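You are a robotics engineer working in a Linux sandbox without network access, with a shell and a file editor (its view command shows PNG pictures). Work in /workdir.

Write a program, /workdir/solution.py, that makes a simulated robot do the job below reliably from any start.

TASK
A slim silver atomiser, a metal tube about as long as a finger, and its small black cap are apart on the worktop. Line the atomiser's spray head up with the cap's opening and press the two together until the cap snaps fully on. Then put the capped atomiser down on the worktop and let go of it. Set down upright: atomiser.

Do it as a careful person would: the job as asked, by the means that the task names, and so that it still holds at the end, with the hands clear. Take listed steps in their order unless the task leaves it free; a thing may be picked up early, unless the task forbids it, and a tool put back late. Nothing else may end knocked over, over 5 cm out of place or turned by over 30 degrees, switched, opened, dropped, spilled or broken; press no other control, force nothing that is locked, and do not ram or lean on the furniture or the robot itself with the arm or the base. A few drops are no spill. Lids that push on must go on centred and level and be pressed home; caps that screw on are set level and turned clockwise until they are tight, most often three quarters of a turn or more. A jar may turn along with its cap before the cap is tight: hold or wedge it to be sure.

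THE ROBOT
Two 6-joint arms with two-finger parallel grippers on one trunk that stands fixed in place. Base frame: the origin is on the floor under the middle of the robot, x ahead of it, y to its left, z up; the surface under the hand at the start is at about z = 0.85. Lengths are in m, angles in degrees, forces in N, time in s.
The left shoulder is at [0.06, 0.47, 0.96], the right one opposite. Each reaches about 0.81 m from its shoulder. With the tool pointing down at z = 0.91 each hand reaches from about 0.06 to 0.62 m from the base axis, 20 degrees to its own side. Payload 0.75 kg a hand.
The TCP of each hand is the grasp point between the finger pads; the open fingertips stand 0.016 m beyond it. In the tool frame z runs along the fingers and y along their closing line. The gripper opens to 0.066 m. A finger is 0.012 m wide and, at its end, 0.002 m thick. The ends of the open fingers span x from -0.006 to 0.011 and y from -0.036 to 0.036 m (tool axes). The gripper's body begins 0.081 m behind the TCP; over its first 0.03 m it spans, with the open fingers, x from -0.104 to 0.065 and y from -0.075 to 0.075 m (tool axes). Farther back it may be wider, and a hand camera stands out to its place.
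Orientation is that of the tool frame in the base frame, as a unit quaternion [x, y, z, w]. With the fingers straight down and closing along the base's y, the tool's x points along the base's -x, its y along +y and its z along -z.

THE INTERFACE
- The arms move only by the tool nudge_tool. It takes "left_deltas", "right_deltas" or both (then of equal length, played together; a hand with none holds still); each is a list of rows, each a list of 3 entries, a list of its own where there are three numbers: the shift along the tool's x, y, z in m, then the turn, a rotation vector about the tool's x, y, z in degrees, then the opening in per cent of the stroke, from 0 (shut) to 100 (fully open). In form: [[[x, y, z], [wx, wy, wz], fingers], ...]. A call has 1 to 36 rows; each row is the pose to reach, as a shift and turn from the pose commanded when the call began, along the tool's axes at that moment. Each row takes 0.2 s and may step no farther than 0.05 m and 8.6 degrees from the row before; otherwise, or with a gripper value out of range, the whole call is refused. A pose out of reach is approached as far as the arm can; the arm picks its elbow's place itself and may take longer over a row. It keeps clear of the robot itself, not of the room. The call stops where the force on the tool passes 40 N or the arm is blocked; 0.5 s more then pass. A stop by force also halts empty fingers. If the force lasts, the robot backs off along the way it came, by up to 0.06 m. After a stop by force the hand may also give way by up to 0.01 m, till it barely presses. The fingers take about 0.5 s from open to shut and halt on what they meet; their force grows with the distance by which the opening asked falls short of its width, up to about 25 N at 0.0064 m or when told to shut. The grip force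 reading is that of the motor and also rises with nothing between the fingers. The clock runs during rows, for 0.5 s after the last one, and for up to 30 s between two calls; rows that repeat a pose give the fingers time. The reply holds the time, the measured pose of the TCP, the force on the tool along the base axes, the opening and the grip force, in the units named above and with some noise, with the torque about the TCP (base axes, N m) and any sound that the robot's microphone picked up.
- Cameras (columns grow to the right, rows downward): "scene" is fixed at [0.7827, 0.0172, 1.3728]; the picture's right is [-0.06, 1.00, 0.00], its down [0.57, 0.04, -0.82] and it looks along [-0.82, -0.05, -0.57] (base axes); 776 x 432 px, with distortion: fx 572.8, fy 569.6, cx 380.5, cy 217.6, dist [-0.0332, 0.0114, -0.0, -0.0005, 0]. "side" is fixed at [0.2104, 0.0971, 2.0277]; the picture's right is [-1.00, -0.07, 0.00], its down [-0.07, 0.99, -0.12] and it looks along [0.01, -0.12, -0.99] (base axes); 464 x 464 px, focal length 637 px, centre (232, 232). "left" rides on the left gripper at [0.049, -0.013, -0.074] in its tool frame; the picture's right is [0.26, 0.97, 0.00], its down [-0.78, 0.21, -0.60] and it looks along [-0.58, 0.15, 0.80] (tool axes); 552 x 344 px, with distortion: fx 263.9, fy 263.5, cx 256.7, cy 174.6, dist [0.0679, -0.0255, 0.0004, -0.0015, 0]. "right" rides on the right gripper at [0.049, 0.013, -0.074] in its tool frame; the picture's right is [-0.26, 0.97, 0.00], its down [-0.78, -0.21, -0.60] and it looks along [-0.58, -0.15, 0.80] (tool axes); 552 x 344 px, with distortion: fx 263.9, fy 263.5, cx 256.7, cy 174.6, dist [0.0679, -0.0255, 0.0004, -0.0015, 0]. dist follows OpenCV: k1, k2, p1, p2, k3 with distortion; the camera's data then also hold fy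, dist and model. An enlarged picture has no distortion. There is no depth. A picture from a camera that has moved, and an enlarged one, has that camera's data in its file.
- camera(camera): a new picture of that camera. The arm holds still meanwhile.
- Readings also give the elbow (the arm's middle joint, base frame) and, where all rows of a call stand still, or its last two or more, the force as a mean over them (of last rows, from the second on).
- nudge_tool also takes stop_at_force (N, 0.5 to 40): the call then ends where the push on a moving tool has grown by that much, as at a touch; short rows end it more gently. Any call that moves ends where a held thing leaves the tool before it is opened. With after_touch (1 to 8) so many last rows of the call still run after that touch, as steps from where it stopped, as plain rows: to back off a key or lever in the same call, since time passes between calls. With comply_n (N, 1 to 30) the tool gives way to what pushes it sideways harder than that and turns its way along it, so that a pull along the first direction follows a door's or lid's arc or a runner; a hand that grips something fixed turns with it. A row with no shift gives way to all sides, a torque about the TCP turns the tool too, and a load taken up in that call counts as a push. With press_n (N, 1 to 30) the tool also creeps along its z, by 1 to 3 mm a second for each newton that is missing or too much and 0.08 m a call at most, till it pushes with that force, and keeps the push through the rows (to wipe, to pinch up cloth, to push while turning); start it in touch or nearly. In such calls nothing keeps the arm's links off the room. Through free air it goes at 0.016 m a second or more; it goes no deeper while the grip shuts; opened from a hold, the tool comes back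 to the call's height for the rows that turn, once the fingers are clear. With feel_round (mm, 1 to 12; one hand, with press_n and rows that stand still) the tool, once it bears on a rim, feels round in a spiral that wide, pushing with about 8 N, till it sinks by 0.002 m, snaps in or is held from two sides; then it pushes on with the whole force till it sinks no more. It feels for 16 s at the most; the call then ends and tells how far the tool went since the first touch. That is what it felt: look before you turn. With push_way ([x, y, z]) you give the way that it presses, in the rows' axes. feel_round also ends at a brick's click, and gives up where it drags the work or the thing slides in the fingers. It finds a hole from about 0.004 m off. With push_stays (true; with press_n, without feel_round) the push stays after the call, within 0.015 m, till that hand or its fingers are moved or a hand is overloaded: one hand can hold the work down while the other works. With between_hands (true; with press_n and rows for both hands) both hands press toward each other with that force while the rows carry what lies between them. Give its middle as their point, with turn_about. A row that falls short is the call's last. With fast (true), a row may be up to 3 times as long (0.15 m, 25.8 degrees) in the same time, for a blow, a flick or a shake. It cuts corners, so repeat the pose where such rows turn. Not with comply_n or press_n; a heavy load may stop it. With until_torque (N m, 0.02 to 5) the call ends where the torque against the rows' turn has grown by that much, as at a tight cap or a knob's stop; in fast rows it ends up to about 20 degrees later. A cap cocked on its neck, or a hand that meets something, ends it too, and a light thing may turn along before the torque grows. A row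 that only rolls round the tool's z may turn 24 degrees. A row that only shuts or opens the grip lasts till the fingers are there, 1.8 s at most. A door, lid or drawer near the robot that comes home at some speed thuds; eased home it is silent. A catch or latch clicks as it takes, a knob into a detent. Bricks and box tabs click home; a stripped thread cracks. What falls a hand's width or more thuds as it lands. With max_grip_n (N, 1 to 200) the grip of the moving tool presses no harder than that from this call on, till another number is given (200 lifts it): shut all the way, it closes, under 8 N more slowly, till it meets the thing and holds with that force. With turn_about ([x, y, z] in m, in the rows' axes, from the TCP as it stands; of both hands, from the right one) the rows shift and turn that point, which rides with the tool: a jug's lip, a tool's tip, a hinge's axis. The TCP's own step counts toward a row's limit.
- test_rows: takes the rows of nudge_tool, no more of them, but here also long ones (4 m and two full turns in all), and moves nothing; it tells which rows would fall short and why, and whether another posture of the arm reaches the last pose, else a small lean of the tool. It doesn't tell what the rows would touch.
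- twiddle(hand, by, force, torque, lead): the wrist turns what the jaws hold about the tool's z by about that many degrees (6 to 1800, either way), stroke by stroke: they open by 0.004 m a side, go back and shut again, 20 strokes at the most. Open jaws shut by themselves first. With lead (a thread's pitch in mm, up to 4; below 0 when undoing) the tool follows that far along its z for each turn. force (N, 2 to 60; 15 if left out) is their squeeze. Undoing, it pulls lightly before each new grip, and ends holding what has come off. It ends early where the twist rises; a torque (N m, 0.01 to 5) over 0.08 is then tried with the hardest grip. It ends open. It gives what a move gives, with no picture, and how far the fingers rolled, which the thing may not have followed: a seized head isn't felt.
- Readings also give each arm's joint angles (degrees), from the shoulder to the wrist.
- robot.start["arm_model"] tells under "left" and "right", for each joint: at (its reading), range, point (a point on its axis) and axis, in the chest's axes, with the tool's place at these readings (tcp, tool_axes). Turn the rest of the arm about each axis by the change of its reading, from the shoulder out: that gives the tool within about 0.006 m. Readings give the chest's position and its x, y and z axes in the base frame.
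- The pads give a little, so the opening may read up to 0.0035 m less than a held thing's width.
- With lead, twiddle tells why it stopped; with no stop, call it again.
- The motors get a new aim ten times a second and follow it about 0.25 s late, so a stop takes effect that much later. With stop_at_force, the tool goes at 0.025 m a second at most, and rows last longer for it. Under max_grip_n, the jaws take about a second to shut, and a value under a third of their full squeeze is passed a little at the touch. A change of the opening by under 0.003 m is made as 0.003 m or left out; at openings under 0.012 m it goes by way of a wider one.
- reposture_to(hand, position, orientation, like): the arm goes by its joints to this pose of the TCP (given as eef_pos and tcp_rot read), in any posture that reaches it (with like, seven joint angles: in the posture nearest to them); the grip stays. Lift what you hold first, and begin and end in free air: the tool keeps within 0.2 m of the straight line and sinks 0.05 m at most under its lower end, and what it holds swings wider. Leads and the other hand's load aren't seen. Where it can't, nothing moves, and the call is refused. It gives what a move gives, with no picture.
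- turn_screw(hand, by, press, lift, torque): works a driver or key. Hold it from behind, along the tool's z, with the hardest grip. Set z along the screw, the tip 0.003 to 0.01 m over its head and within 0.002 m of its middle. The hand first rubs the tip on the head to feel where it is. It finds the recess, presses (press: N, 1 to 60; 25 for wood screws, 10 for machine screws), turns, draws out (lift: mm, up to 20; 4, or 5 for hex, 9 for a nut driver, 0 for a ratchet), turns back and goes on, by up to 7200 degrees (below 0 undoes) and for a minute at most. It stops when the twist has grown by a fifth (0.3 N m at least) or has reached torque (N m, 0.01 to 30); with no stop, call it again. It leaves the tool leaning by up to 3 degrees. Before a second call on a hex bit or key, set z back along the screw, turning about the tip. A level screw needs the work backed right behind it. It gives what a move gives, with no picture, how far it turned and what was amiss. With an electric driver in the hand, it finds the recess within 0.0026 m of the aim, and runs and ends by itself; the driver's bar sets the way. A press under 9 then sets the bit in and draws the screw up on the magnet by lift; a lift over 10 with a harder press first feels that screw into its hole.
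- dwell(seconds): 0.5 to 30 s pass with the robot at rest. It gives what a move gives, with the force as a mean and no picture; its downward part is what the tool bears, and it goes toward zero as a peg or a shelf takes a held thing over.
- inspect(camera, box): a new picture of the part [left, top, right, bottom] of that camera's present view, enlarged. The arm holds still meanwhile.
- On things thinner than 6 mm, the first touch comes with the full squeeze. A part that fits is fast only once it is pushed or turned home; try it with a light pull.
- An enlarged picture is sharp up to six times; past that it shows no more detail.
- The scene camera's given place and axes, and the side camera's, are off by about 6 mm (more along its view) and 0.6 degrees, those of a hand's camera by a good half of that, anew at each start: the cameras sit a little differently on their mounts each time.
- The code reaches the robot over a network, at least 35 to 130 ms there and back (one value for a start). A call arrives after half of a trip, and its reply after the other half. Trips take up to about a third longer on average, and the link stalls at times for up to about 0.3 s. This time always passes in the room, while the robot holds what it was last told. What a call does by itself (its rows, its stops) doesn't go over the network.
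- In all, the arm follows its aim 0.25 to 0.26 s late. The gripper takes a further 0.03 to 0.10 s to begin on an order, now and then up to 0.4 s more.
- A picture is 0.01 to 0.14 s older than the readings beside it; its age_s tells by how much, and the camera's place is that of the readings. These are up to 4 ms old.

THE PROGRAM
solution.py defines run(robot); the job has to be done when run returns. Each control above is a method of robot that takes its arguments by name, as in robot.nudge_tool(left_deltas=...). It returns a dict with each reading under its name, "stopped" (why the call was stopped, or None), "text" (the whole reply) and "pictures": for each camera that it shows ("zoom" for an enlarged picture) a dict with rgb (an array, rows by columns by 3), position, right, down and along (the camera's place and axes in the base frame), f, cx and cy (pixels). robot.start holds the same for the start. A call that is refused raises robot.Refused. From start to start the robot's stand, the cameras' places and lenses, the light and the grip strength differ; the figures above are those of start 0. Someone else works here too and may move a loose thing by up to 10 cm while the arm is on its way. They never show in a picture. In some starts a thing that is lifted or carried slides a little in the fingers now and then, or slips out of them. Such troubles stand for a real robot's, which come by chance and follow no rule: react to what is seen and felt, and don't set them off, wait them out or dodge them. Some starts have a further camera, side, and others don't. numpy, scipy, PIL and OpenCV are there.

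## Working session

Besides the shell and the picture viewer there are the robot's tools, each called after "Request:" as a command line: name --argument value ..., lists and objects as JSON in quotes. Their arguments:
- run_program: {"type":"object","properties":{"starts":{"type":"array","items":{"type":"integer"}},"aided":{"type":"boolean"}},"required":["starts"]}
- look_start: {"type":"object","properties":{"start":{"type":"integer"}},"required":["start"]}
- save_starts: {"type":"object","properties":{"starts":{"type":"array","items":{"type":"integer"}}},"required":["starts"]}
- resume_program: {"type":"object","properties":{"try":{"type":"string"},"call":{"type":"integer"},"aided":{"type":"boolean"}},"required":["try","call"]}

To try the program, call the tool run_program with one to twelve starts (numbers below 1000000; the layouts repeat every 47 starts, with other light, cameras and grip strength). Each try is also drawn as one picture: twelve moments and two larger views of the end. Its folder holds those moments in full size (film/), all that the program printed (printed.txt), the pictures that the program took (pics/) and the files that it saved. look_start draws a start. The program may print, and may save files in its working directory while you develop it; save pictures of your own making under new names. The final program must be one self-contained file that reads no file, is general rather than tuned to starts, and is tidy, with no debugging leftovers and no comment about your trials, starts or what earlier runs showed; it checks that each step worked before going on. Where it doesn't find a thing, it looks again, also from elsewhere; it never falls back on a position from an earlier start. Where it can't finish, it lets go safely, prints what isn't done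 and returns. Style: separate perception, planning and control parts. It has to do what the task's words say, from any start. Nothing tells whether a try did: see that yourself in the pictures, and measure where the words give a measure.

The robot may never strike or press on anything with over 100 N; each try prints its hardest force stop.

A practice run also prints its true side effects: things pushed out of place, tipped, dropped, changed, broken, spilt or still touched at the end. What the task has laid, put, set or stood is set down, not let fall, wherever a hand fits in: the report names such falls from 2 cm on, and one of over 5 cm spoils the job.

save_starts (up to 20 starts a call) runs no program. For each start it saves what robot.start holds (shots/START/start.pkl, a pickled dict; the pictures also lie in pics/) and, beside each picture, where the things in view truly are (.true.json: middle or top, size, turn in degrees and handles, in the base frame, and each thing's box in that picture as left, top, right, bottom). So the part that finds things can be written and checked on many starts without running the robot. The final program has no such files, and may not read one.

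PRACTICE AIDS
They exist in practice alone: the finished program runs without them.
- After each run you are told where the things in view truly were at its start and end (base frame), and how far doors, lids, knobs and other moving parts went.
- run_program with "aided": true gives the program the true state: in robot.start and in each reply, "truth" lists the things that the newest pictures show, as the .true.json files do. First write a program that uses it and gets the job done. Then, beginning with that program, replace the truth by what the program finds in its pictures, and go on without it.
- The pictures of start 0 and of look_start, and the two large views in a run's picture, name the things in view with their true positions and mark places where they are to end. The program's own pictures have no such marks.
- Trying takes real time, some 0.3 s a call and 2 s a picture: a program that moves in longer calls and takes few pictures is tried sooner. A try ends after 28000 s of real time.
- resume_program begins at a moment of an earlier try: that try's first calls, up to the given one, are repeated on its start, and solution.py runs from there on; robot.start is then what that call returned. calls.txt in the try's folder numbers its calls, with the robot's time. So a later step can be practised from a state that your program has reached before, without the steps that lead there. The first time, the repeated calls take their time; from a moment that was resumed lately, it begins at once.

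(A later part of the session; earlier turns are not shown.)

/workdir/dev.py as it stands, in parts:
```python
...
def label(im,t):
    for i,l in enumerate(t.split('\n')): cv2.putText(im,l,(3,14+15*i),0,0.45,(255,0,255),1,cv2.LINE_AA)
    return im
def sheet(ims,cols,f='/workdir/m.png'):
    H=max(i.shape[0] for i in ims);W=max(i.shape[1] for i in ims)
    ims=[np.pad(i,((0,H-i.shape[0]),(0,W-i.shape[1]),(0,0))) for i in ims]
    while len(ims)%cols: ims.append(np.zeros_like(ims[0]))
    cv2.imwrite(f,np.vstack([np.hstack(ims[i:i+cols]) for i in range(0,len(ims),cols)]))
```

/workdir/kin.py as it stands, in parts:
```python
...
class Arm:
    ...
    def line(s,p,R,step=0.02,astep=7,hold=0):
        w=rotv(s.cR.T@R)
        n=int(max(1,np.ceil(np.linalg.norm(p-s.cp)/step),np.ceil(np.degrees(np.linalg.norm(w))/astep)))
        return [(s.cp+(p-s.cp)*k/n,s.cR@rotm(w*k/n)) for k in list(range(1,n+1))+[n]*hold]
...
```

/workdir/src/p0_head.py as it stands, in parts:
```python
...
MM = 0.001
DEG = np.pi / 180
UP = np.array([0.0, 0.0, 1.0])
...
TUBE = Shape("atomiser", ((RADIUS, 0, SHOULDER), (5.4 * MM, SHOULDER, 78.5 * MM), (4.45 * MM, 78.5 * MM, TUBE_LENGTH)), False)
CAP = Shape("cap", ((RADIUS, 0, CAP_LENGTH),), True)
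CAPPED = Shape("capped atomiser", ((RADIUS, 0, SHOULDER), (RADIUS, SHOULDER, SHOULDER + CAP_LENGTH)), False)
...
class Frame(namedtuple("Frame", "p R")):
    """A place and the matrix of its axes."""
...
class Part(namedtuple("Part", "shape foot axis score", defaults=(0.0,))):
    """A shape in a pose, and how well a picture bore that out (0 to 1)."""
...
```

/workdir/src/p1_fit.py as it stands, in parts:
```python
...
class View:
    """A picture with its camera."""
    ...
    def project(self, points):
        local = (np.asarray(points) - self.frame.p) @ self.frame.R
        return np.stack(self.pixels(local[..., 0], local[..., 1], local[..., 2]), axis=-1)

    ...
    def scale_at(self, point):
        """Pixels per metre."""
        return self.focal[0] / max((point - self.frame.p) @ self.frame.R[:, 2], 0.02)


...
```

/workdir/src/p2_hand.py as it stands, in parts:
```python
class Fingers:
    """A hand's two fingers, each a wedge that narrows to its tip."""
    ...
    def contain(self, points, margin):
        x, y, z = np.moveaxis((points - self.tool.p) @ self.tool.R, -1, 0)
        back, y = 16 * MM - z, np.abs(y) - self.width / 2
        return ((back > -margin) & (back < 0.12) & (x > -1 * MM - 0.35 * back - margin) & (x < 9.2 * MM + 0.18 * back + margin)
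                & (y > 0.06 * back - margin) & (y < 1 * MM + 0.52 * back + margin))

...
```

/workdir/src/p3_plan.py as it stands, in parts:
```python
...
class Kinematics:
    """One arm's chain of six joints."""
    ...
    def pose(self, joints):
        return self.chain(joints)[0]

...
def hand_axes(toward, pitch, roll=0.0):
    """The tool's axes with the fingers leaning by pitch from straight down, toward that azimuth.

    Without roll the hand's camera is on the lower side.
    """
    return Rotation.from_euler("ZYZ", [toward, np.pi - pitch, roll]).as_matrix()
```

Request:
run_program --starts '[3,4,5,6,7,8,13,20]' --aided true

```text
start 3: the program ran to its end; ended at 86 s after 71 calls; force stops 0; side effects: none; picture: runs/017_start3/film.png
truly, at the start (base frame, m): atomiser middle [0.367, -0.05, 0.858], turned -90.0 degrees; worktop top [0.63, -0.17, 0.85], turned -90.0 degrees; atomiser cap middle [0.4, 0.08, 0.862], turned -90.0 degrees; cereal bowl middle [0.61, 0.22, 0.884], turned -90.0 degrees; sponge middle [0.58, 0.38, 0.866]; slice of bread middle [0.629, 0.019, 0.863]; side plate middle [0.63, 0.02, 0.86], turned -90.0 degrees; kitchen scale tare button middle [0.554, -0.255, 0.869], slid to -0.0 (shut 0.0, open 0.002); top left drawer middle [0.492, 0.278, 0.689], slid to 0.0 (shut 0.0, open 0.4); dish brush middle [0.735, 0.24, 0.87], turned -87.0 degrees; kitchen scale middle [0.64, -0.2, 0.859], turned -90.0 degrees
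truly, at the end (base frame, m): atomiser middle [0.417, -0.023, 0.893], turned 148.0 degrees; worktop top [0.63, -0.17, 0.85], turned -90.0 degrees; atomiser cap middle [0.417, -0.023, 0.929], turned -84.0 degrees; slice of bread middle [0.629, 0.019, 0.863]; kitchen scale tare button middle [0.554, -0.255, 0.869], slid to -0.0 (shut 0.0, open 0.002); side plate middle [0.63, 0.02, 0.86], turned -90.0 degrees; top right drawer middle [0.492, -0.168, 0.689], slid to 0.0 (shut 0.0, open 0.4); kitchen scale middle [0.64, -0.2, 0.859], turned -90.0 degrees; cereal bowl middle [0.61, 0.22, 0.884], turned -90.0 degrees; tumbler middle [0.565, -0.39, 0.896], turned -90.0 degrees; tea bag middle [0.772, 0.0, 0.854], turned -84.0 degrees; top left drawer middle [0.492, 0.278, 0.689], slid to 0.0 (shut 0.0, open 0.4); dish brush middle [0.735, 0.24, 0.87], turned -87.0 degrees; sponge middle [0.58, 0.38, 0.866]; toaster cancel button middle [0.675, -0.39, 0.888], slid to -0.0 (shut 0.0, open 0.002)
truly, parts that move: kitchen scale tare button slides from 0 (shut) to 2 (open) mm: -0 at the start, -0 to -0 on the way, -0 at the end; top left drawer slides from 0 (shut) to 400 (open) mm: 0 at the start, 0 to 0 on the way, 0 at the end; top right drawer slides from 0 (shut) to 400 (open) mm: 0 at the start, 0 to 0 on the way, 0 at the end; toaster cancel button slides from 0 (shut) to 2 (open) mm: -0 at the start, -0 to -0 on the way, -0 at the end
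   truth [([0.416, -0.025, 0.893], 148.0, 6), ([0.4, 0.08, 0.862], -90.0, 0)]
cap fit 0.7 [2.9 1.8 8.4] [-3.6  5.5] in tool [ 5.9 -0.1  8.6]
   truth [([0.417, -0.026, 0.895], 148.0, 7), ([0.416, -0.026, 0.956], -87.0, 2)]
  down 13 [ 0.9 -0.4 -6.4] [ 3.9 -5.1  9.4] []
  feel [ -4.5   2.1 -26.7] ['the left tool went since the first touch: [-0.0064, 0.0021, -0.0204]', 'stopped in row 10 (left hand): it sank and bears again, or is held fro']
  press 8 [ -4.5   1.8 -27.5] []
  press 13 [ -4.8   2.1 -28.4] []
  press 18 [ -5.    2.2 -29.9] ['heard: snap']
SNAPPED True grip (33.0, 32.9)

start 4: the program ran to its end; ended at 74 s after 69 calls; force stops 0; side effects: none; picture: runs/017_start4/film.png
truly, at the start (base frame, m): atomiser middle [0.367, -0.1, 0.858], turned -90.0 degrees; worktop top [0.63, -0.22, 0.85], turned -90.0 degrees; atomiser cap middle [0.4, 0.03, 0.862], turned -90.0 degrees; kitchen scale tare button middle [0.554, -0.305, 0.869], slid to -0.0 (shut 0.0, open 0.002); slice of bread middle [0.629, -0.031, 0.863]; kitchen scale middle [0.64, -0.25, 0.859], turned -90.0 degrees; cereal bowl middle [0.61, 0.17, 0.884], turned -90.0 degrees; side plate middle [0.63, -0.03, 0.86], turned -90.0 degrees; top right drawer middle [0.492, -0.218, 0.689], slid to 0.0 (shut 0.0, open 0.4); tumbler middle [0.565, -0.44, 0.896], turned -90.0 degrees; sponge middle [0.58, 0.33, 0.866]; top left drawer middle [0.492, 0.228, 0.689], slid to 0.0 (shut 0.0, open 0.4)
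truly, at the end (base frame, m): atomiser middle [0.393, -0.035, 0.893], turned 157.0 degrees; atomiser cap middle [0.393, -0.035, 0.929], turned -89.0 degrees; slice of bread middle [0.629, -0.031, 0.863]; side plate middle [0.63, -0.03, 0.86], turned -90.0 degrees; kitchen scale tare button middle [0.554, -0.305, 0.869], slid to -0.0 (shut 0.0, open 0.002); top right drawer middle [0.492, -0.218, 0.689], slid to 0.0 (shut 0.0, open 0.4); cereal bowl middle [0.61, 0.17, 0.884], turned -90.0 degrees; kitchen scale middle [0.64, -0.25, 0.859], turned -90.0 degrees; top left drawer middle [0.492, 0.228, 0.689], slid to 0.0 (shut 0.0, open 0.4); tea bag middle [0.772, -0.05, 0.854], turned -84.0 degrees; sponge middle [0.58, 0.33, 0.866]; dish brush middle [0.735, 0.19, 0.87], turned -87.0 degrees; tumbler middle [0.565, -0.44, 0.896], turned -90.0 degrees
truly, parts that move: kitchen scale tare button slides from 0 (shut) to 2 (open) mm: -0 at the start, -0 to -0 on the way, -0 at the end; top right drawer slides from 0 (shut) to 400 (open) mm: 0 at the start, 0 to 0 on the way, 0 at the end; top left drawer slides from 0 (shut) to 400 (open) mm: 0 at the start, 0 to 0 on the way, 0 at the end; middle right drawer slides from 0 (shut) to 400 (open) mm: 0 at the start, 0 to 0 on the way, 0 at the end
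   truth [([0.392, -0.036, 0.893], 157.0, 3), ([0.4, 0.03, 0.862], -90.0, 0)]
cap fit 0.7 [ 2.2  3.4 -3.1] [0.4 1.5] in tool [2.9 0.  7.5]
   truth [([0.392, -0.036, 0.894], 157.0, 3), ([0.392, -0.036, 0.955], -89.0, 1)]
  down 13 [ -0.5   0.2 -12.7] [ 1.9 -3.   5.6] []
  down 29 [ -0.4  -1.1 -24.1] [ 2.5 -3.9  8.2] []
  press 8 [ -0.7  -1.1 -26.1] ['heard: snap']
SNAPPED True grip (32.8, 33.2)

start 5: the program ran to its end; ended at 101 s after 75 calls; force stops 4, the hardest at 45 N; side effects: none; picture: runs/017_start5/film.png
truly, at the start (base frame, m): atomiser middle [0.317, -0.1, 0.858], turned -90.0 degrees; worktop top [0.58, -0.22, 0.85], turned -90.0 degrees; atomiser cap middle [0.35, 0.03, 0.862], turned -90.0 degrees; kitchen scale tare button middle [0.504, -0.305, 0.869], slid to -0.0 (shut 0.0, open 0.002); cereal bowl middle [0.56, 0.17, 0.884], turned -90.0 degrees; kitchen scale middle [0.59, -0.25, 0.859], turned -90.0 degrees; slice of bread middle [0.579, -0.03, 0.863]; side plate middle [0.58, -0.03, 0.86], turned -90.0 degrees; tumbler middle [0.515, -0.44, 0.896], turned -90.0 degrees; sponge middle [0.53, 0.33, 0.866]; top right drawer middle [0.442, -0.218, 0.689], slid to 0.0 (shut 0.0, open 0.4); top left drawer middle [0.442, 0.228, 0.689], slid to 0.0 (shut 0.0, open 0.4); dish brush middle [0.685, 0.19, 0.87], turned -87.0 degrees; toaster cancel button middle [0.625, -0.44, 0.888], slid to -0.0 (shut 0.0, open 0.002); toaster browning dial middle [0.622, -0.5, 0.888], turned to 100.0 degrees (shut 0.0, open 250.0); tea bag middle [0.722, -0.05, 0.854], turned -84.0 degrees
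truly, at the end (base frame, m): atomiser middle [0.337, -0.131, 0.858], turned 90.0 degrees; worktop top [0.58, -0.22, 0.85], turned -90.0 degrees; atomiser cap middle [0.373, -0.066, 0.862], turned -85.0 degrees; slice of bread middle [0.579, -0.03, 0.863]; side plate middle [0.58, -0.03, 0.86], turned -90.0 degrees; top right drawer middle [0.442, -0.218, 0.689], slid to 0.0 (shut 0.0, open 0.4); kitchen scale tare button middle [0.504, -0.305, 0.869], slid to -0.0 (shut 0.0, open 0.002); cereal bowl middle [0.56, 0.17, 0.884], turned -90.0 degrees; kitchen scale middle [0.59, -0.25, 0.859], turned -90.0 degrees; top left drawer middle [0.442, 0.228, 0.689], slid to 0.0 (shut 0.0, open 0.4); tea bag middle [0.722, -0.05, 0.854], turned -84.0 degrees; dish brush middle [0.685, 0.19, 0.87], turned -87.0 degrees; tumbler middle [0.515, -0.44, 0.896], turned -90.0 degrees; sponge middle [0.53, 0.33, 0.866]; teaspoon middle [0.775, 0.12, 0.857], turned -86.0 degrees
truly, parts that move: kitchen scale tare button slides from 0 (shut) to 2 (open) mm: -0 at the start, -0 to -0 on the way, -0 at the end; top right drawer slides from 0 (shut) to 400 (open) mm: 0 at the start, 0 to 0 on the way, 0 at the end; top left drawer slides from 0 (shut) to 400 (open) mm: 0 at the start, 0 to 0 on the way, 0 at the end; toaster cancel button slides from 0 (shut) to 2 (open) mm: -0 at the start, -0 to -0 on the way, -0 at the end; toaster browning dial turns from 0 (shut) to 250 (open) degrees: 100 at the start, 100 to 100 on the way, 100 at the end
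   truth [([0.319, -0.091, 0.858], -90.0, 90), ([0.35, 0.03, 0.862], -90.0, 0)]
cap fit 0.73 [-1.8 -1.9  5.4] [-1.5  4.8] in tool [ 3.5 -1.4  8. ]
   truth [([0.319, -0.091, 0.858], -90.0, 90), ([0.359, -0.071, 0.953], -82.0, 4)]
  down 47 [ 3.  -3.3 -0.1] [-0.1  0.9 -0.1] ['stops so far: 3, the hardest at 45 N', 'stopped in row 8 (left hand): the force on the tool passed its limit a']
  feel [  1.9   1.4 -58.1] ['the left tool went since the first touch: [-0.0035, 0.0072, -0.0591]', 'stops so far: 3, the hardest at 45 N']
  press 8 [ 18.8   8.6 -85.9] ['stops so far: 4, the hardest at 45 N', 'stopped in row 4 (left hand): the force on the tool passed its limit a']
  press 13 [ 19.6   9.7 -89.3] ['stops so far: 4, the hardest at 45 N']
  press 18 [ 19.6   9.5 -89.4] ['stops so far: 4, the hardest at 45 N']
SNAPPED False grip (26.9, 17.8)

start 6: the program ran to its end; ended at 80 s after 69 calls; force stops 1, the hardest at 41 N; side effects: atomiser/cap tipped; atomiser was let fall 2 cm into its place; picture: runs/017_start6/film.png
truly, at the start (base frame, m): atomiser middle [0.417, -0.05, 0.858], turned -90.0 degrees; worktop top [0.68, -0.17, 0.85], turned -90.0 degrees; atomiser cap middle [0.45, 0.08, 0.862], turned -90.0 degrees; kitchen scale tare button middle [0.604, -0.255, 0.869], slid to -0.0 (shut 0.0, open 0.002); tumbler middle [0.615, -0.39, 0.896], turned -90.0 degrees; cereal bowl middle [0.66, 0.22, 0.884], turned -90.0 degrees; kitchen scale middle [0.69, -0.2, 0.859], turned -90.0 degrees; top right drawer middle [0.542, -0.168, 0.689], slid to 0.0 (shut 0.0, open 0.4); slice of bread middle [0.679, 0.02, 0.863]; side plate middle [0.68, 0.02, 0.86], turned -90.0 degrees
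truly, at the end (base frame, m): atomiser middle [0.48, 0.032, 0.858], turned 34.0 degrees; worktop top [0.68, -0.17, 0.85], turned -90.0 degrees; atomiser cap middle [0.456, -0.058, 0.858], turned -92.0 degrees; slice of bread middle [0.679, 0.02, 0.863]; side plate middle [0.68, 0.02, 0.86], turned -90.0 degrees; kitchen scale tare button middle [0.604, -0.255, 0.869], slid to -0.0 (shut 0.0, open 0.002); top right drawer middle [0.542, -0.168, 0.689], slid to 0.0 (shut 0.0, open 0.4); kitchen scale middle [0.69, -0.2, 0.859], turned -90.0 degrees; cereal bowl middle [0.66, 0.22, 0.884], turned -90.0 degrees; tumbler middle [0.615, -0.39, 0.896], turned -90.0 degrees; tea bag middle [0.822, 0.0, 0.854], turned -84.0 degrees; top left drawer middle [0.542, 0.278, 0.689], slid to 0.0 (shut 0.0, open 0.4); dish brush middle [0.785, 0.24, 0.87], turned -87.0 degrees; sponge middle [0.63, 0.38, 0.866]
truly, parts that move: kitchen scale tare button slides from 0 (shut) to 2 (open) mm: -0 at the start, -0 to -0 on the way, -0 at the end; top right drawer slides from 0 (shut) to 400 (open) mm: 0 at the start, 0 to 0 on the way, 0 at the end; top left drawer slides from 0 (shut) to 400 (open) mm: 0 at the start, 0 to 0 on the way, 0 at the end; middle right drawer slides from 0 (shut) to 400 (open) mm: 0 at the start, 0 to 0 on the way, 0 at the end
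   truth [([0.441, 0.014, 0.893], 148.0, 21), ([0.45, 0.08, 0.862], -90.0, 0)]
cap fit 0.67 [0.  1.  2.1] [-1.9  2.5] in tool [ 3.  -0.5  7.5]
   truth [([0.446, 0.007, 0.892], 148.0, 22), ([0.444, 0.009, 0.971], -89.0, 1)]
  down 31 [ 3.8 -4.2  1. ] [ 2.2 -3.3  3.7] ['stops so far: 1, the hardest at 41 N', 'stopped in row 12 (left hand): the force on the tool passed its limit ']
  feel [ 2.9 -6.6 -2.9] ['the left tool went since the first touch: [-0.0028, -0.001, -0.0046]', 'stops so far: 1, the hardest at 41 N', 'stopped in row 10 (left hand): it sank and bears again, or is held fro']
  press 8 [ 2.1 -6.4 -4.1] ['stops so far: 1, the hardest at 41 N']
  press 13 [ 1.2 -6.4 -5.1] ['stops so far: 1, the hardest at 41 N']
  press 18 [ 0.2 -5.9 -7.1] ['stops so far: 1, the hardest at 41 N']
SNAPPED False grip (32.4, 31.8)

start 7: the program ran to its end; ended at 76 s after 70 calls; force stops 0; side effects: none; picture: runs/017_start7/film.png
truly, at the start (base frame, m): atomiser middle [0.417, 0.0, 0.858], turned -90.0 degrees; worktop top [0.68, -0.12, 0.85], turned -90.0 degrees; atomiser cap middle [0.45, 0.13, 0.862], turned -90.0 degrees; kitchen scale tare button middle [0.604, -0.205, 0.869], slid to -0.0 (shut 0.0, open 0.002); kitchen scale middle [0.69, -0.15, 0.859], turned -90.0 degrees; top right drawer middle [0.542, -0.118, 0.689], slid to 0.0 (shut 0.0, open 0.4); slice of bread middle [0.679, 0.069, 0.863]; side plate middle [0.68, 0.07, 0.86], turned -90.0 degrees; tumbler middle [0.615, -0.34, 0.896], turned -90.0 degrees; cereal bowl middle [0.66, 0.27, 0.884], turned -90.0 degrees
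truly, at the end (base frame, m): atomiser middle [0.445, 0.063, 0.893], turned 135.0 degrees; worktop top [0.68, -0.12, 0.85], turned -90.0 degrees; atomiser cap middle [0.445, 0.063, 0.929], turned -86.0 degrees; slice of bread middle [0.679, 0.069, 0.863]; side plate middle [0.68, 0.07, 0.86], turned -90.0 degrees; kitchen scale tare button middle [0.604, -0.205, 0.869], slid to -0.0 (shut 0.0, open 0.002); top right drawer middle [0.542, -0.118, 0.689], slid to 0.0 (shut 0.0, open 0.4); cereal bowl middle [0.66, 0.27, 0.884], turned -90.0 degrees; kitchen scale middle [0.69, -0.15, 0.859], turned -90.0 degrees; tea bag middle [0.822, 0.05, 0.854], turned -84.0 degrees; dish brush middle [0.785, 0.29, 0.87], turned -87.0 degrees; sponge middle [0.63, 0.43, 0.866]; tumbler middle [0.615, -0.34, 0.896], turned -90.0 degrees
truly, parts that move: kitchen scale tare button slides from 0 (shut) to 2 (open) mm: -0 at the start, -0 to -0 on the way, -0 at the end; top right drawer slides from 0 (shut) to 400 (open) mm: 0 at the start, 0 to 0 on the way, 0 at the end; top left drawer slides from 0 (shut) to 400 (open) mm: 0 at the start, 0 to 0 on the way, 0 at the end; middle right drawer slides from 0 (shut) to 400 (open) mm: 0 at the start, 0 to 0 on the way, 0 at the end
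   truth [([0.444, 0.061, 0.893], 135.0, 3), ([0.45, 0.13, 0.862], -90.0, 0)]
cap fit 0.75 [-1.  -0.9  3.5] [-6.   2.3] in tool [ 4.2 -1.   8.5]
   truth [([0.445, 0.062, 0.897], 135.0, 3), ([0.445, 0.061, 0.958], -85.0, 3)]
  down 13 [ -1.2  -0.4 -13.4] [ 1.5 -2.5  7.4] []
  down 29 [ -0.4  -1.4 -24.4] [-1.9  0.8  8.3] []
  press 8 [ -0.6  -1.4 -27.1] ['heard: snap']
SNAPPED True grip (33.0, 32.5)

start 8: the program ran to its end; ended at 72 s after 68 calls; force stops 0; side effects: none; picture: runs/017_start8/film.png
truly, at the start (base frame, m): atomiser middle [0.367, -0.05, 0.858], turned -90.0 degrees; worktop top [0.63, -0.17, 0.85], turned -90.0 degrees; atomiser cap middle [0.4, 0.08, 0.862], turned -90.0 degrees; kitchen scale tare button middle [0.554, -0.255, 0.869], slid to -0.0 (shut 0.0, open 0.002); kitchen scale middle [0.64, -0.2, 0.859], turned -90.0 degrees; tumbler middle [0.565, -0.39, 0.896], turned -90.0 degrees; cereal bowl middle [0.61, 0.22, 0.884], turned -90.0 degrees; top right drawer middle [0.492, -0.168, 0.689], slid to 0.0 (shut 0.0, open 0.4); slice of bread middle [0.629, 0.019, 0.863]; side plate middle [0.63, 0.02, 0.86], turned -90.0 degrees; toaster cancel button middle [0.675, -0.39, 0.888], slid to -0.0 (shut 0.0, open 0.002); sponge middle [0.58, 0.38, 0.866]; top left drawer middle [0.492, 0.278, 0.689], slid to 0.0 (shut 0.0, open 0.4); mug middle [0.575, -0.56, 0.897], turned -110.0 degrees
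truly, at the end (base frame, m): atomiser middle [0.405, 0.006, 0.893], turned 152.0 degrees; worktop top [0.63, -0.17, 0.85], turned -90.0 degrees; atomiser cap middle [0.405, 0.006, 0.929], turned -83.0 degrees; slice of bread middle [0.629, 0.019, 0.863]; side plate middle [0.63, 0.02, 0.86], turned -90.0 degrees; kitchen scale tare button middle [0.554, -0.255, 0.869], slid to -0.0 (shut 0.0, open 0.002); top right drawer middle [0.492, -0.168, 0.689], slid to 0.0 (shut 0.0, open 0.4); cereal bowl middle [0.61, 0.22, 0.884], turned -90.0 degrees; kitchen scale middle [0.64, -0.2, 0.859], turned -90.0 degrees; top left drawer middle [0.492, 0.278, 0.689], slid to 0.0 (shut 0.0, open 0.4); tea bag middle [0.772, 0.0, 0.854], turned -84.0 degrees; dish brush middle [0.735, 0.24, 0.87], turned -87.0 degrees; tumbler middle [0.565, -0.39, 0.896], turned -90.0 degrees; sponge middle [0.58, 0.38, 0.866]
truly, parts that move: kitchen scale tare button slides from 0 (shut) to 2 (open) mm: -0 at the start, -0 to -0 on the way, -0 at the end; top right drawer slides from 0 (shut) to 400 (open) mm: 0 at the start, 0 to 0 on the way, 0 at the end; toaster cancel button slides from 0 (shut) to 2 (open) mm: -0 at the start, -0 to -0 on the way, -0 at the end; top left drawer slides from 0 (shut) to 400 (open) mm: 0 at the start, 0 to 0 on the way, 0 at the end; middle right drawer slides from 0 (shut) to 400 (open) mm: 0 at the start, 0 to 0 on the way, 0 at the end
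   truth [([0.406, 0.007, 0.893], 152.0, 2), ([0.4, 0.08, 0.862], -90.0, 0)]
cap fit 0.71 [-5.7 -3.7 -3.2] [-2.4  0.5] in tool [3.7 0.5 6.9]
   truth [([0.406, 0.007, 0.895], 152.0, 2), ([0.404, 0.007, 0.956], -83.0, 2)]
  down 13 [  0.6  -0.3 -12.1] [ 1.1 -3.   6.1] []
  down 29 [  2.2  -1.1 -23.8] [ 2.7 -3.7  9.5] []
  press 8 [  1.9  -2.2 -26.3] ['heard: snap']
SNAPPED True grip (33.2, 32.4)

start 13: the program ran to its end; ended at 79 s after 69 calls; force stops 0; side effects: none; picture: runs/017_start13/film.png
truly, at the start (base frame, m): atomiser middle [0.367, -0.05, 0.858], turned -90.0 degrees; worktop top [0.63, -0.17, 0.85], turned -90.0 degrees; atomiser cap middle [0.4, 0.08, 0.862], turned -90.0 degrees; kitchen scale tare button middle [0.554, -0.255, 0.869], slid to -0.0 (shut 0.0, open 0.002); kitchen scale middle [0.64, -0.2, 0.859], turned -90.0 degrees; cereal bowl middle [0.61, 0.22, 0.884], turned -90.0 degrees; tumbler middle [0.565, -0.39, 0.896], turned -90.0 degrees; top right drawer middle [0.492, -0.168, 0.689], slid to 0.0 (shut 0.0, open 0.4); slice of bread middle [0.629, 0.02, 0.863]; side plate middle [0.63, 0.02, 0.86], turned -90.0 degrees; sponge middle [0.58, 0.38, 0.866]; top left drawer middle [0.492, 0.278, 0.689], slid to 0.0 (shut 0.0, open 0.4)
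truly, at the end (base frame, m): atomiser middle [0.398, 0.008, 0.893], turned 151.0 degrees; worktop top [0.63, -0.17, 0.85], turned -90.0 degrees; atomiser cap middle [0.398, 0.008, 0.929], turned -86.0 degrees; slice of bread middle [0.629, 0.02, 0.863]; side plate middle [0.63, 0.02, 0.86], turned -90.0 degrees; kitchen scale tare button middle [0.554, -0.255, 0.869], slid to -0.0 (shut 0.0, open 0.002); top right drawer middle [0.492, -0.168, 0.689], slid to 0.0 (shut 0.0, open 0.4); cereal bowl middle [0.61, 0.22, 0.884], turned -90.0 degrees; kitchen scale middle [0.64, -0.2, 0.859], turned -90.0 degrees; top left drawer middle [0.492, 0.278, 0.689], slid to 0.0 (shut 0.0, open 0.4); tea bag middle [0.772, 0.0, 0.854], turned -84.0 degrees; tumbler middle [0.565, -0.39, 0.896], turned -90.0 degrees; dish brush middle [0.735, 0.24, 0.87], turned -87.0 degrees; sponge middle [0.58, 0.38, 0.866]
truly, parts that move: kitchen scale tare button slides from 0 (shut) to 2 (open) mm: -0 at the start, -0 to -0 on the way, -0 at the end; top right drawer slides from 0 (shut) to 400 (open) mm: 0 at the start, 0 to 0 on the way, 0 at the end; top left drawer slides from 0 (shut) to 400 (open) mm: 0 at the start, 0 to 0 on the way, 0 at the end; middle right drawer slides from 0 (shut) to 400 (open) mm: 0 at the start, 0 to 0 on the way, 0 at the end
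   truth [([0.397, 0.007, 0.894], 151.0, 2), ([0.4, 0.08, 0.862], -90.0, 0)]
cap fit 0.73 [ 2.9  2.1 -1.3] [-1.3  2.8] in tool [2.2 0.6 7.3]
   truth [([0.397, 0.007, 0.896], 151.0, 2), ([0.397, 0.007, 0.958], -86.0, 2)]
  down 14 [  0.2  -0.1 -13.2] [ 3.5 -2.2  6.9] []
  down 30 [  0.7  -1.7 -24.7] [ 1.7 -2.6 10.1] []
  press 8 [  0.1  -1.7 -27.4] ['heard: snap']
SNAPPED True grip (32.9, 33.3)

start 20: the program ran to its end; ended at 84 s after 72 calls; force stops 0; side effects: none; picture: runs/017_start20/film.png
truly, at the start (base frame, m): atomiser middle [0.417, -0.05, 0.858], turned -90.0 degrees; worktop top [0.68, -0.17, 0.85], turned -90.0 degrees; atomiser cap middle [0.45, 0.08, 0.862], turned -90.0 degrees; kitchen scale tare button middle [0.604, -0.255, 0.869], slid to -0.0 (shut 0.0, open 0.002); cereal bowl middle [0.66, 0.22, 0.884], turned -90.0 degrees; top right drawer middle [0.542, -0.168, 0.689], slid to 0.0 (shut 0.0, open 0.4); kitchen scale middle [0.69, -0.2, 0.859], turned -90.0 degrees; tumbler middle [0.615, -0.39, 0.896], turned -90.0 degrees; slice of bread middle [0.679, 0.02, 0.863]; side plate middle [0.68, 0.02, 0.86], turned -90.0 degrees; sponge middle [0.63, 0.38, 0.866]; top left drawer middle [0.542, 0.278, 0.689], slid to 0.0 (shut 0.0, open 0.4)
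truly, at the end (base frame, m): atomiser middle [0.454, 0.001, 0.893], turned 146.0 degrees; worktop top [0.68, -0.17, 0.85], turned -90.0 degrees; atomiser cap middle [0.454, 0.001, 0.93], turned -68.0 degrees; slice of bread middle [0.679, 0.02, 0.863]; side plate middle [0.68, 0.02, 0.86], turned -90.0 degrees; kitchen scale tare button middle [0.604, -0.255, 0.869], slid to -0.0 (shut 0.0, open 0.002); top right drawer middle [0.542, -0.168, 0.689], slid to 0.0 (shut 0.0, open 0.4); kitchen scale middle [0.69, -0.2, 0.859], turned -90.0 degrees; cereal bowl middle [0.66, 0.22, 0.884], turned -90.0 degrees; tea bag middle [0.822, 0.0, 0.854], turned -84.0 degrees; top left drawer middle [0.542, 0.278, 0.689], slid to 0.0 (shut 0.0, open 0.4); tumbler middle [0.615, -0.39, 0.896], turned -90.0 degrees; dish brush middle [0.785, 0.24, 0.87], turned -87.0 degrees; sponge middle [0.63, 0.38, 0.866]
truly, parts that move: kitchen scale tare button slides from 0 (shut) to 2 (open) mm: -0 at the start, -0 to -0 on the way, -0 at the end; top right drawer slides from 0 (shut) to 400 (open) mm: 0 at the start, 0 to 0 on the way, 0 at the end; top left drawer slides from 0 (shut) to 400 (open) mm: 0 at the start, 0 to 0 on the way, 0 at the end; middle right drawer slides from 0 (shut) to 400 (open) mm: 0 at the start, 0 to 0 on the way, 0 at the end
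   truth [([0.451, 0.006, 0.893], 146.0, 2), ([0.45, 0.08, 0.862], -90.0, 0)]
cap fit 0.7 [-1.2 -1.9 -0.1] [1.  3.6] in tool [ 2.7 -0.8  7.5]
   truth [([0.452, 0.006, 0.897], 146.0, 2), ([0.452, 0.006, 0.956], -88.0, 3)]
  down 11 [ 1.7 -1.7 -4.4] [ 3.4 -3.4  9.1] []
  feel [ 5.1 -6.3 -9.3] ['the left tool went since the first touch: [0.0032, -0.0042, -0.0048]', 'stopped in row 10 (left hand): it sank and bears again, or is held fro']
  press 8 [ 5.1 -6.5 -9.6] []
  press 13 [  4.6  -6.8 -10.3] []
  press 18 [  2.6  -6.5 -20.7] []
SNAPPED False grip (23.9, 24.2)
```

```bash
cd /workdir; cat >> dev.py <<'EOF'
def loadlog(run):
    L=pickle.load(open(f'/workdir/runs/{run}/log.pkl','rb'))
    for e in L: e['run']=run
    return L
def viewof(e):
    p=dict(list(e['pictures'].values())[0]);p['rgb']=cv2.imread(f"/workdir/runs/{e['run']}/{e['file']}")[...,::-1].copy()
    return View(p,Frame(*e['frame']) if 'frame' in e else None)
def handof(e,h):
    r=e['reading'];return Fingers(Frame(np.array(r[h+'_eef_pos']),Rotation.from_quat(r[h+'_tcp_rot']).as_matrix()),r[h+'_gripper_width'])
SH={s.name:s for s in (TUBE,CAP,CAPPED)}
def partof(t): return Part(SH[t[0]],*t[1:])
def pick(L,tag,cam=None,k=0):
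    E=[e for e in L if e['tag']==tag and e.get('file') and (cam is None or e.get('cam')==cam)]
    return E[k] if len(E)>(k if k>=0 else -k-1) else None
def thumb(e,W=390,t=''):
    im=viewof(e).rgb[...,::-1];im=cv2.resize(im,(W,int(W*im.shape[0]/im.shape[1])),interpolation=cv2.INTER_AREA)
    return label(im,f"{e['run'][4:]} {e['tag']} {e.get('cam')} {t}")
EOF
cat > e11.py <<'EOF'
from dev import *
ims=[]
for run,tags in (('017_start5',['tube_near','tube_shut','tube_lift','tube_up']),('017_start6',['tube_shut','tube_lift','tube_up','tube_stand']),('017_start20',['align2','stuck','pressed','let_go'])):
    L=loadlog(run)
    for t in tags:
        e=pick(L,t);ims.append(thumb(e))
        T={x['name']:x for x in e.get('truth',[])}
        print(run,t,e['reading']['right_gripper_width'],e['reading']['right_eef_pos'],[(T[n]['centre'],T[n]['tilt']) for n in ('atomiser','atomiser cap') if n in T])
    for i,e in enumerate(L):
        x=[l for l in e['text'].split('\n') if l.startswith(('stopped','heard'))]
        if x: print(' ',i,e['tag'],x[0][:260],e['reading']['t'])
sheet(ims,4)
EOF
python3 e11.py
```

```text
017_start5 tube_near 0.0459 [0.3082, -0.0986, 0.8771] [([0.317, -0.1, 0.858], 90), ([0.35, 0.03, 0.862], 0)]
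017_start5 tube_shut 0.0 [0.3159, -0.0969, 0.873] [([0.319, -0.081, 0.858], 90), ([0.35, 0.03, 0.862], 0)]
017_start5 tube_lift 0.0 [0.3178, -0.0986, 0.919] [([0.319, -0.091, 0.858], 90), ([0.35, 0.03, 0.862], 0)]
017_start5 tube_up 0.0 [0.3357, -0.049, 0.916] [([0.319, -0.091, 0.858], 90), ([0.35, 0.03, 0.862], 0)]
  45 cap_lift stopped in row 8 (left hand): the force on the tool passed its limit at 40 N (the readings are from after the stop) (hand on the other arm); the commanded pose is now the measured one 60.5
  48 align0 stopped in row 7 (left hand): the force on the tool passed its limit at 40 N (the readings are from after the stop) (hand on the other arm); the commanded pose is now the measured one 62.4
  55 insert stopped in row 8 (left hand): the force on the tool passed its limit at 45 N (the readings are from after the stop) (hand on the other arm); the commanded pose is now the measured one 67.0
  58 stuck stopped in row 4 (left hand): the force on the tool passed its limit at 40 N (the readings are from after the stop) (hand on the other arm); the commanded pose is now the measured one 90.0
017_start6 tube_shut 0.0144 [0.4124, -0.0476, 0.8645] [([0.417, -0.046, 0.858], 90), ([0.45, 0.08, 0.862], 0)]
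017_start6 tube_lift 0.0141 [0.4125, -0.0481, 0.9058] [([0.417, -0.047, 0.899], 90), ([0.45, 0.08, 0.862], 0)]
017_start6 tube_up 0.0141 [0.4381, -0.0002, 0.9075] [([0.441, 0.01, 0.899], 21), ([0.45, 0.08, 0.862], 0)]
017_start6 tube_stand 0.0141 [0.4391, 0.0032, 0.9011] [([0.441, 0.014, 0.893], 21), ([0.45, 0.08, 0.862], 0)]
  49 insert stopped in row 12 (left hand): the force on the tool passed its limit at 41 N (the readings are from after the stop) (hand on the other arm); the commanded pose is now the measured one 58.3
  51 stuck stopped in row 10 (left hand): it sank and bears again, or is held from two sides; the commanded pose is now the measured one 68.5
017_start20 align2 0.0143 [0.4408, 0.0002, 0.901] [([0.452, 0.006, 0.897], 2), ([0.452, 0.006, 0.956], 3)]
017_start20 stuck 0.0143 [0.4419, -0.0012, 0.9005] [([0.453, 0.004, 0.896], 2), ([0.454, 0.004, 0.952], 3)]
017_start20 pressed 0.0143 [0.4421, -0.0035, 0.8974] [([0.454, 0.002, 0.893], 1), ([0.455, -0.001, 0.937], 22)]
017_start20 let_go 0.0143 [0.442, -0.0034, 0.8975] [([0.453, 0.002, 0.893], 1), ([0.453, 0.003, 0.93], 1)]
  54 stuck stopped in row 10 (left hand): it sank and bears again, or is held from two sides; the commanded pose is now the measured one 72.0
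```

View /workdir/m.png

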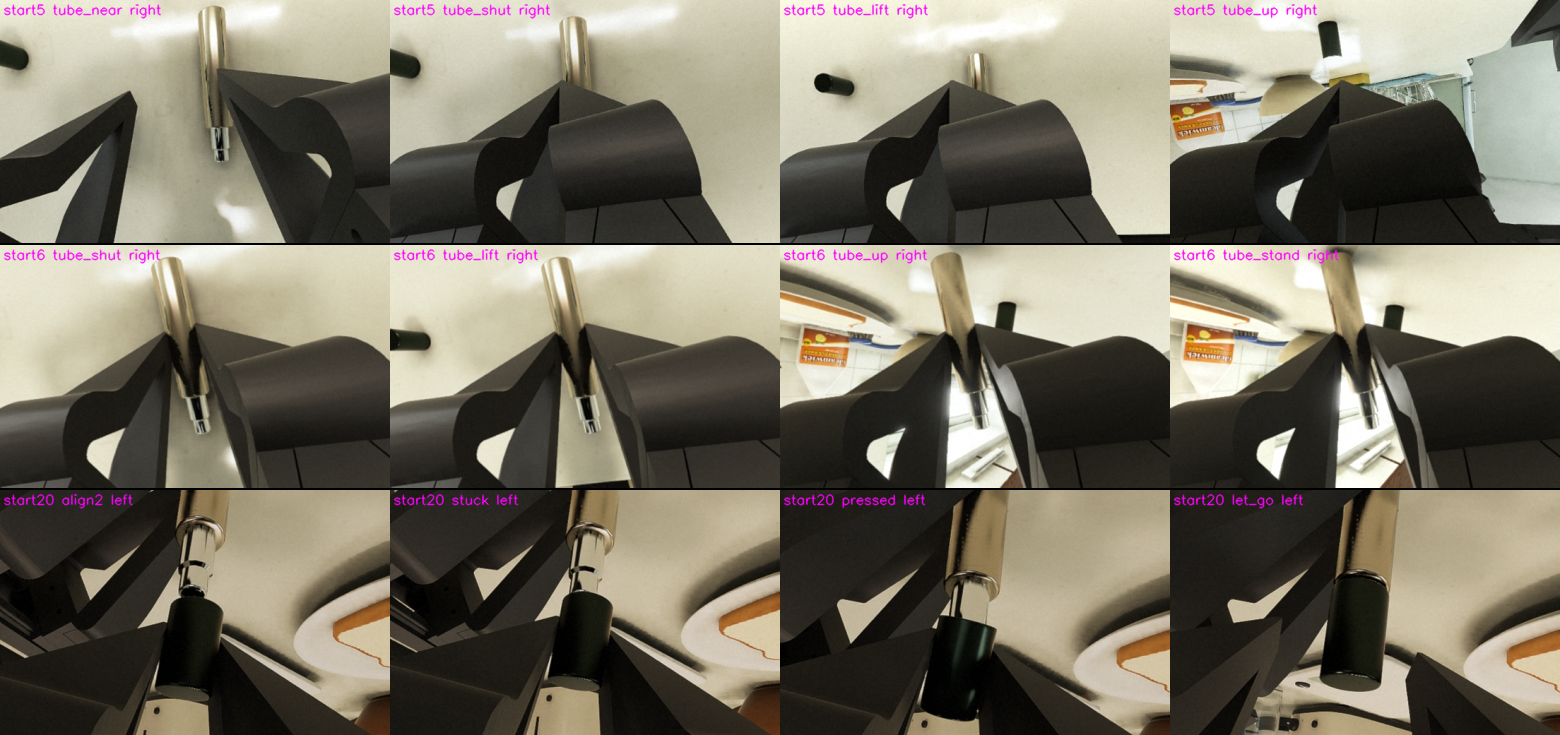

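```bash
cd /workdir; ls runs/017_start6/film | tr '\n' ' '; cat > e12.py <<'EOF'
from dev import *
ims=[]
def box(im,v,F,lo,hi,S,o,c):
    P=np.array([[x,y,z] for x in (lo[0],hi[0]) for y in (lo[1],hi[1]) for z in (lo[2],hi[2])])*MM
    u=(v.project(F.p+P@F.R.T)-o)*S
    for i in range(8):
        for b in (1,2,4):
            if i&b==0: cv2.line(im,tuple(u[i].astype(int).tolist()),tuple(u[i|b].astype(int).tolist()),c,1)
for s in (1,4,6,9,11,14):
    d=pickle.load(open(f'shots/{s}/start.pkl','rb'));v=View(d['pictures']['scene'])
    for h in ('left',):
        F=Frame(np.array(d[h+'_eef_pos']),Rotation.from_quat(d[h+'_tcp_rot']).as_matrix())
        c=v.project(F.p-0.08*F.R[:,2]);r=v.scale_at(F.p)*0.15;S=250/r;o=c-r
        im=cv2.warpAffine((255*(v.rgb[...,::-1]/255.)**.5).astype(np.uint8),np.array([[S,0,-o[0]*S],[0,S,-o[1]*S]]),(500,500),flags=cv2.INTER_CUBIC)
        box(im,v,F,(-104,-75,-111),(65,75,-81),S,o,(0,0,255));ims.append(im)
sheet(ims,3)
EOF
python3 e12.py
```

```text
00_0s.png 01_9s.png 02_15s.png 03_26s.png 04_31s.png 05_36s.png 06_42s.png 07_48s.png 08_54s.png 09_74s.png 10_80s.png 11_80s.png 
```

View /workdir/m.png

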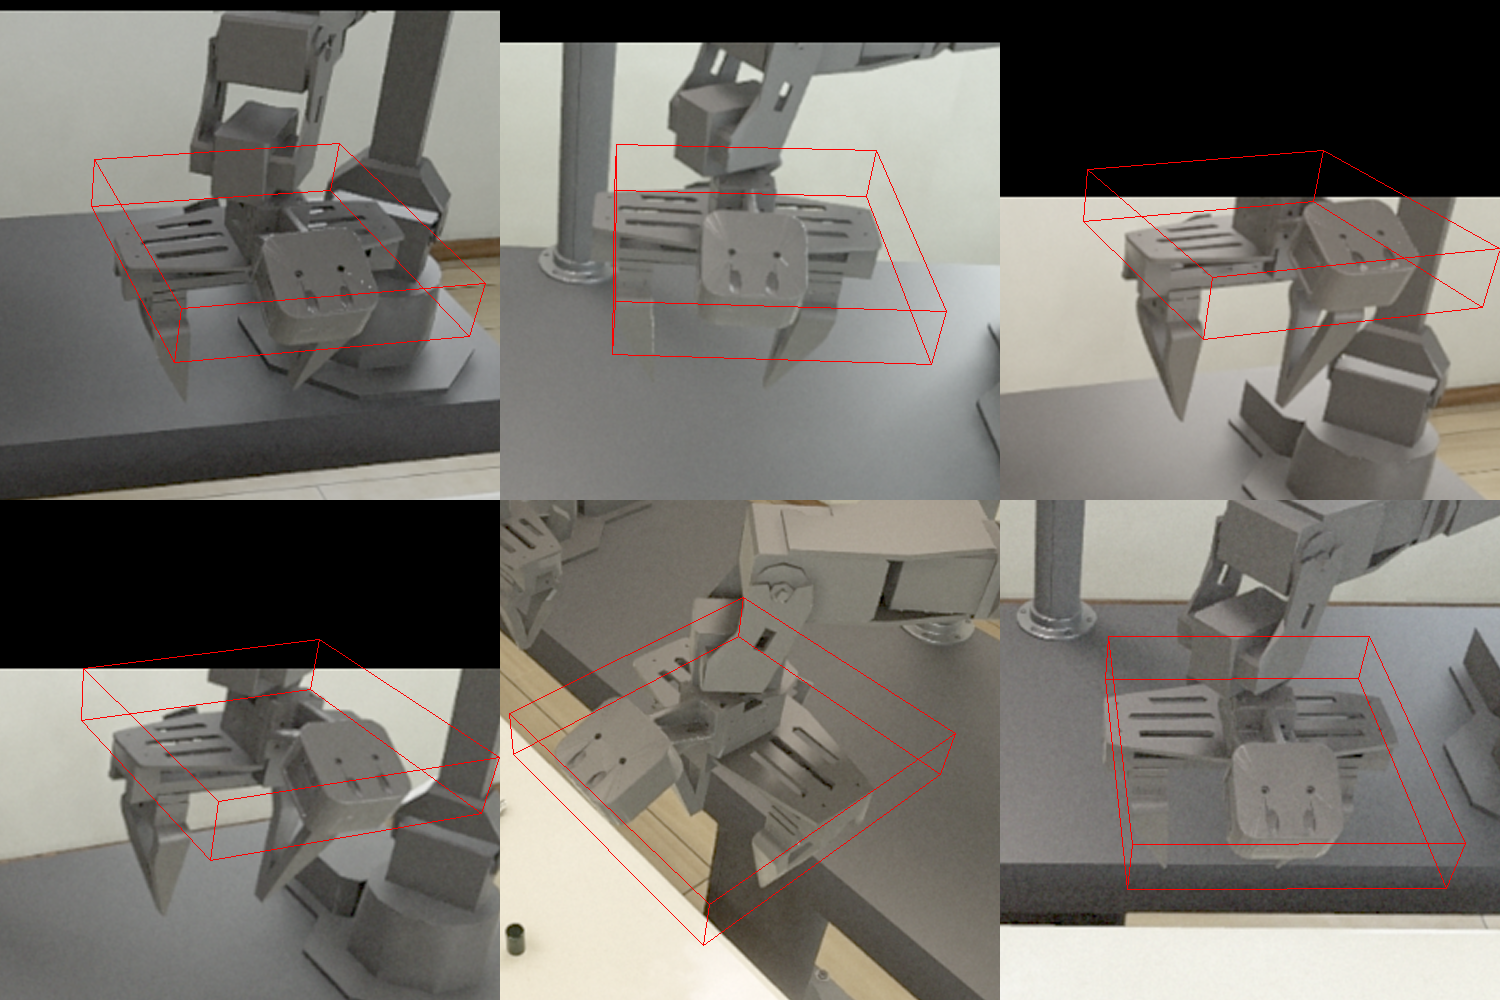

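```bash
cd /workdir; cat > e13.py <<'EOF'
from dev import *
from scipy.spatial import cKDTree
B={'housing':((-104,-24,-130),(-55,24,-88)),'mount':((-60,-18,-125),(-15,18,-100)),'rail':((-25,-75,-111),(25,75,-81)),'low':((25,-30,-111),(65,30,-81)),'wrist':((-25,-30,-220),(25,30,-111))}
def pts(w):
    P=[];N=[]
    for n,(lo,hi) in B.items():
        g=np.stack(np.meshgrid(*[np.linspace(a,b,int((b-a)/5)+2) for a,b in zip(lo,hi)]),-1).reshape(-1,3)*MM;P.append(g);N+=[n]*len(g)
    g=np.stack(np.meshgrid(np.arange(-40,30,2.),np.arange(-70,70,2.),np.arange(-80,17,2.)),-1).reshape(-1,3)*MM
    g=g[Fingers(Frame(np.zeros(3),np.eye(3)),w).contain(g,0)&(np.abs(g[:,1])<w/2+0.035)];P.append(g);N+=['finger']*len(g)
    return np.vstack(P),np.array(N)
P,N=pts(0.0145)
def dist(Fr,Fl,body=False):
    k=(N!='finger') if body else np.ones(len(N),bool)
    a=Fr.p+P[k]@Fr.R.T;b=Fl.p+P@Fl.R.T;d,i=cKDTree(a).query(b);j=d.argmin();return '%4.0f %s-%s'%(d[j]*1000,N[k][i[j]][:4],N[j][:4])
GP=np.array([3,0,8])*MM
def conf(sep,pr,pl,hr=0.042):
    Rr=hand_axes(sep/2*DEG,pr*DEG);Rl=hand_axes(-sep/2*DEG,pl*DEG)
    return Frame(hr*UP-Rr@GP,Rr),Frame(0.0813*UP-Rl@GP,Rl)
for pr,pl in ((60,40),(60,50),(65,45),(65,50),(55,50),(50,50),(45,50),(40,40)):
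    print(pr,pl,[dist(*conf(s,pr,pl),True) for s in (90,110,130,150,180)],dist(*conf(130,pr,pl)))
L=loadlog('017_start6')
for i in (48,51,54): print(dist(handof(L[i],'right').tool,handof(L[i],'left').tool))
EOF
python3 e13.py
```

```text
60 40 ['   1 hous-fing', '  16 hous-fing', '  24 hous-hous', '  30 hous-hous', '  37 hous-hous']   11 fing-fing
60 50 ['   8 rail-rail', '  25 hous-hous', '  34 hous-hous', '  43 hous-hous', '  54 hous-hous']   10 fing-fing
65 45 ['  11 hous-fing', '  27 hous-fing', '  40 hous-hous', '  47 hous-hous', '  56 hous-hous']   13 fing-fing
65 50 ['  14 rail-rail', '  32 hous-fing', '  46 hous-hous', '  54 hous-hous', '  65 hous-hous']   13 fing-fing
55 50 ['   2 rail-rail', '  17 hous-hous', '  24 hous-hous', '  32 hous-hous', '  43 hous-hous']    8 fing-fing
50 50 ['   1 rail-rail', '   9 hous-hous', '  17 hous-hous', '  23 hous-hous', '  33 hous-hous']    6 fing-fing
45 50 ['   1 hous-hous', '   2 hous-hous', '   8 hous-hous', '  15 hous-hous', '  23 hous-hous']    3 fing-fing
40 40 ['   0 rail-fing', '   1 hous-hous', '   1 hous-hous', '   0 hous-hous', '   1 hous-hous']    1 hous-hous
   1 hous-fing
   0 hous-fing
   1 hous-fing
```

```bash
cd /workdir; cat > e14.py <<'EOF'
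from dev import *
RUNS=['016_start2']+['017_start%d'%s for s in (3,4,5,6,7,8,13,20)]
ims=[]
for run in RUNS:
    L=loadlog(run)
    for t,c,k in (('tube_hover',None,1),('align1','left',0),('align1','right',0),('tube_stand_scene',None,0)): ims.append(thumb(pick(L,t,c,k),380))
sheet(ims[:20],4);sheet(ims[20:],4,'m1.png')
L=loadlog('017_start6');d=pickle.load(open('shots/6/start.pkl','rb'));k=Kinematics(d,'right')
e=[e for e in L if e['tag']=='tube_lift' and 'ctl' in e][0]['ctl']
print([round((k.pose(e['q0']+(e['q']-e['q0'])*s)@Part(TUBE,np.array([3,0,8])*MM+0.042*np.array([.866,0,.5]),UP)).foot[2],3) for s in np.linspace(0,1,11)])
EOF
python3 e14.py
```

```text
[np.float64(0.901), np.float64(0.895), np.float64(0.888), np.float64(0.882), np.float64(0.876), np.float64(0.87), np.float64(0.865), np.float64(0.861), np.float64(0.859), np.float64(0.859), np.float64(0.861)]
```

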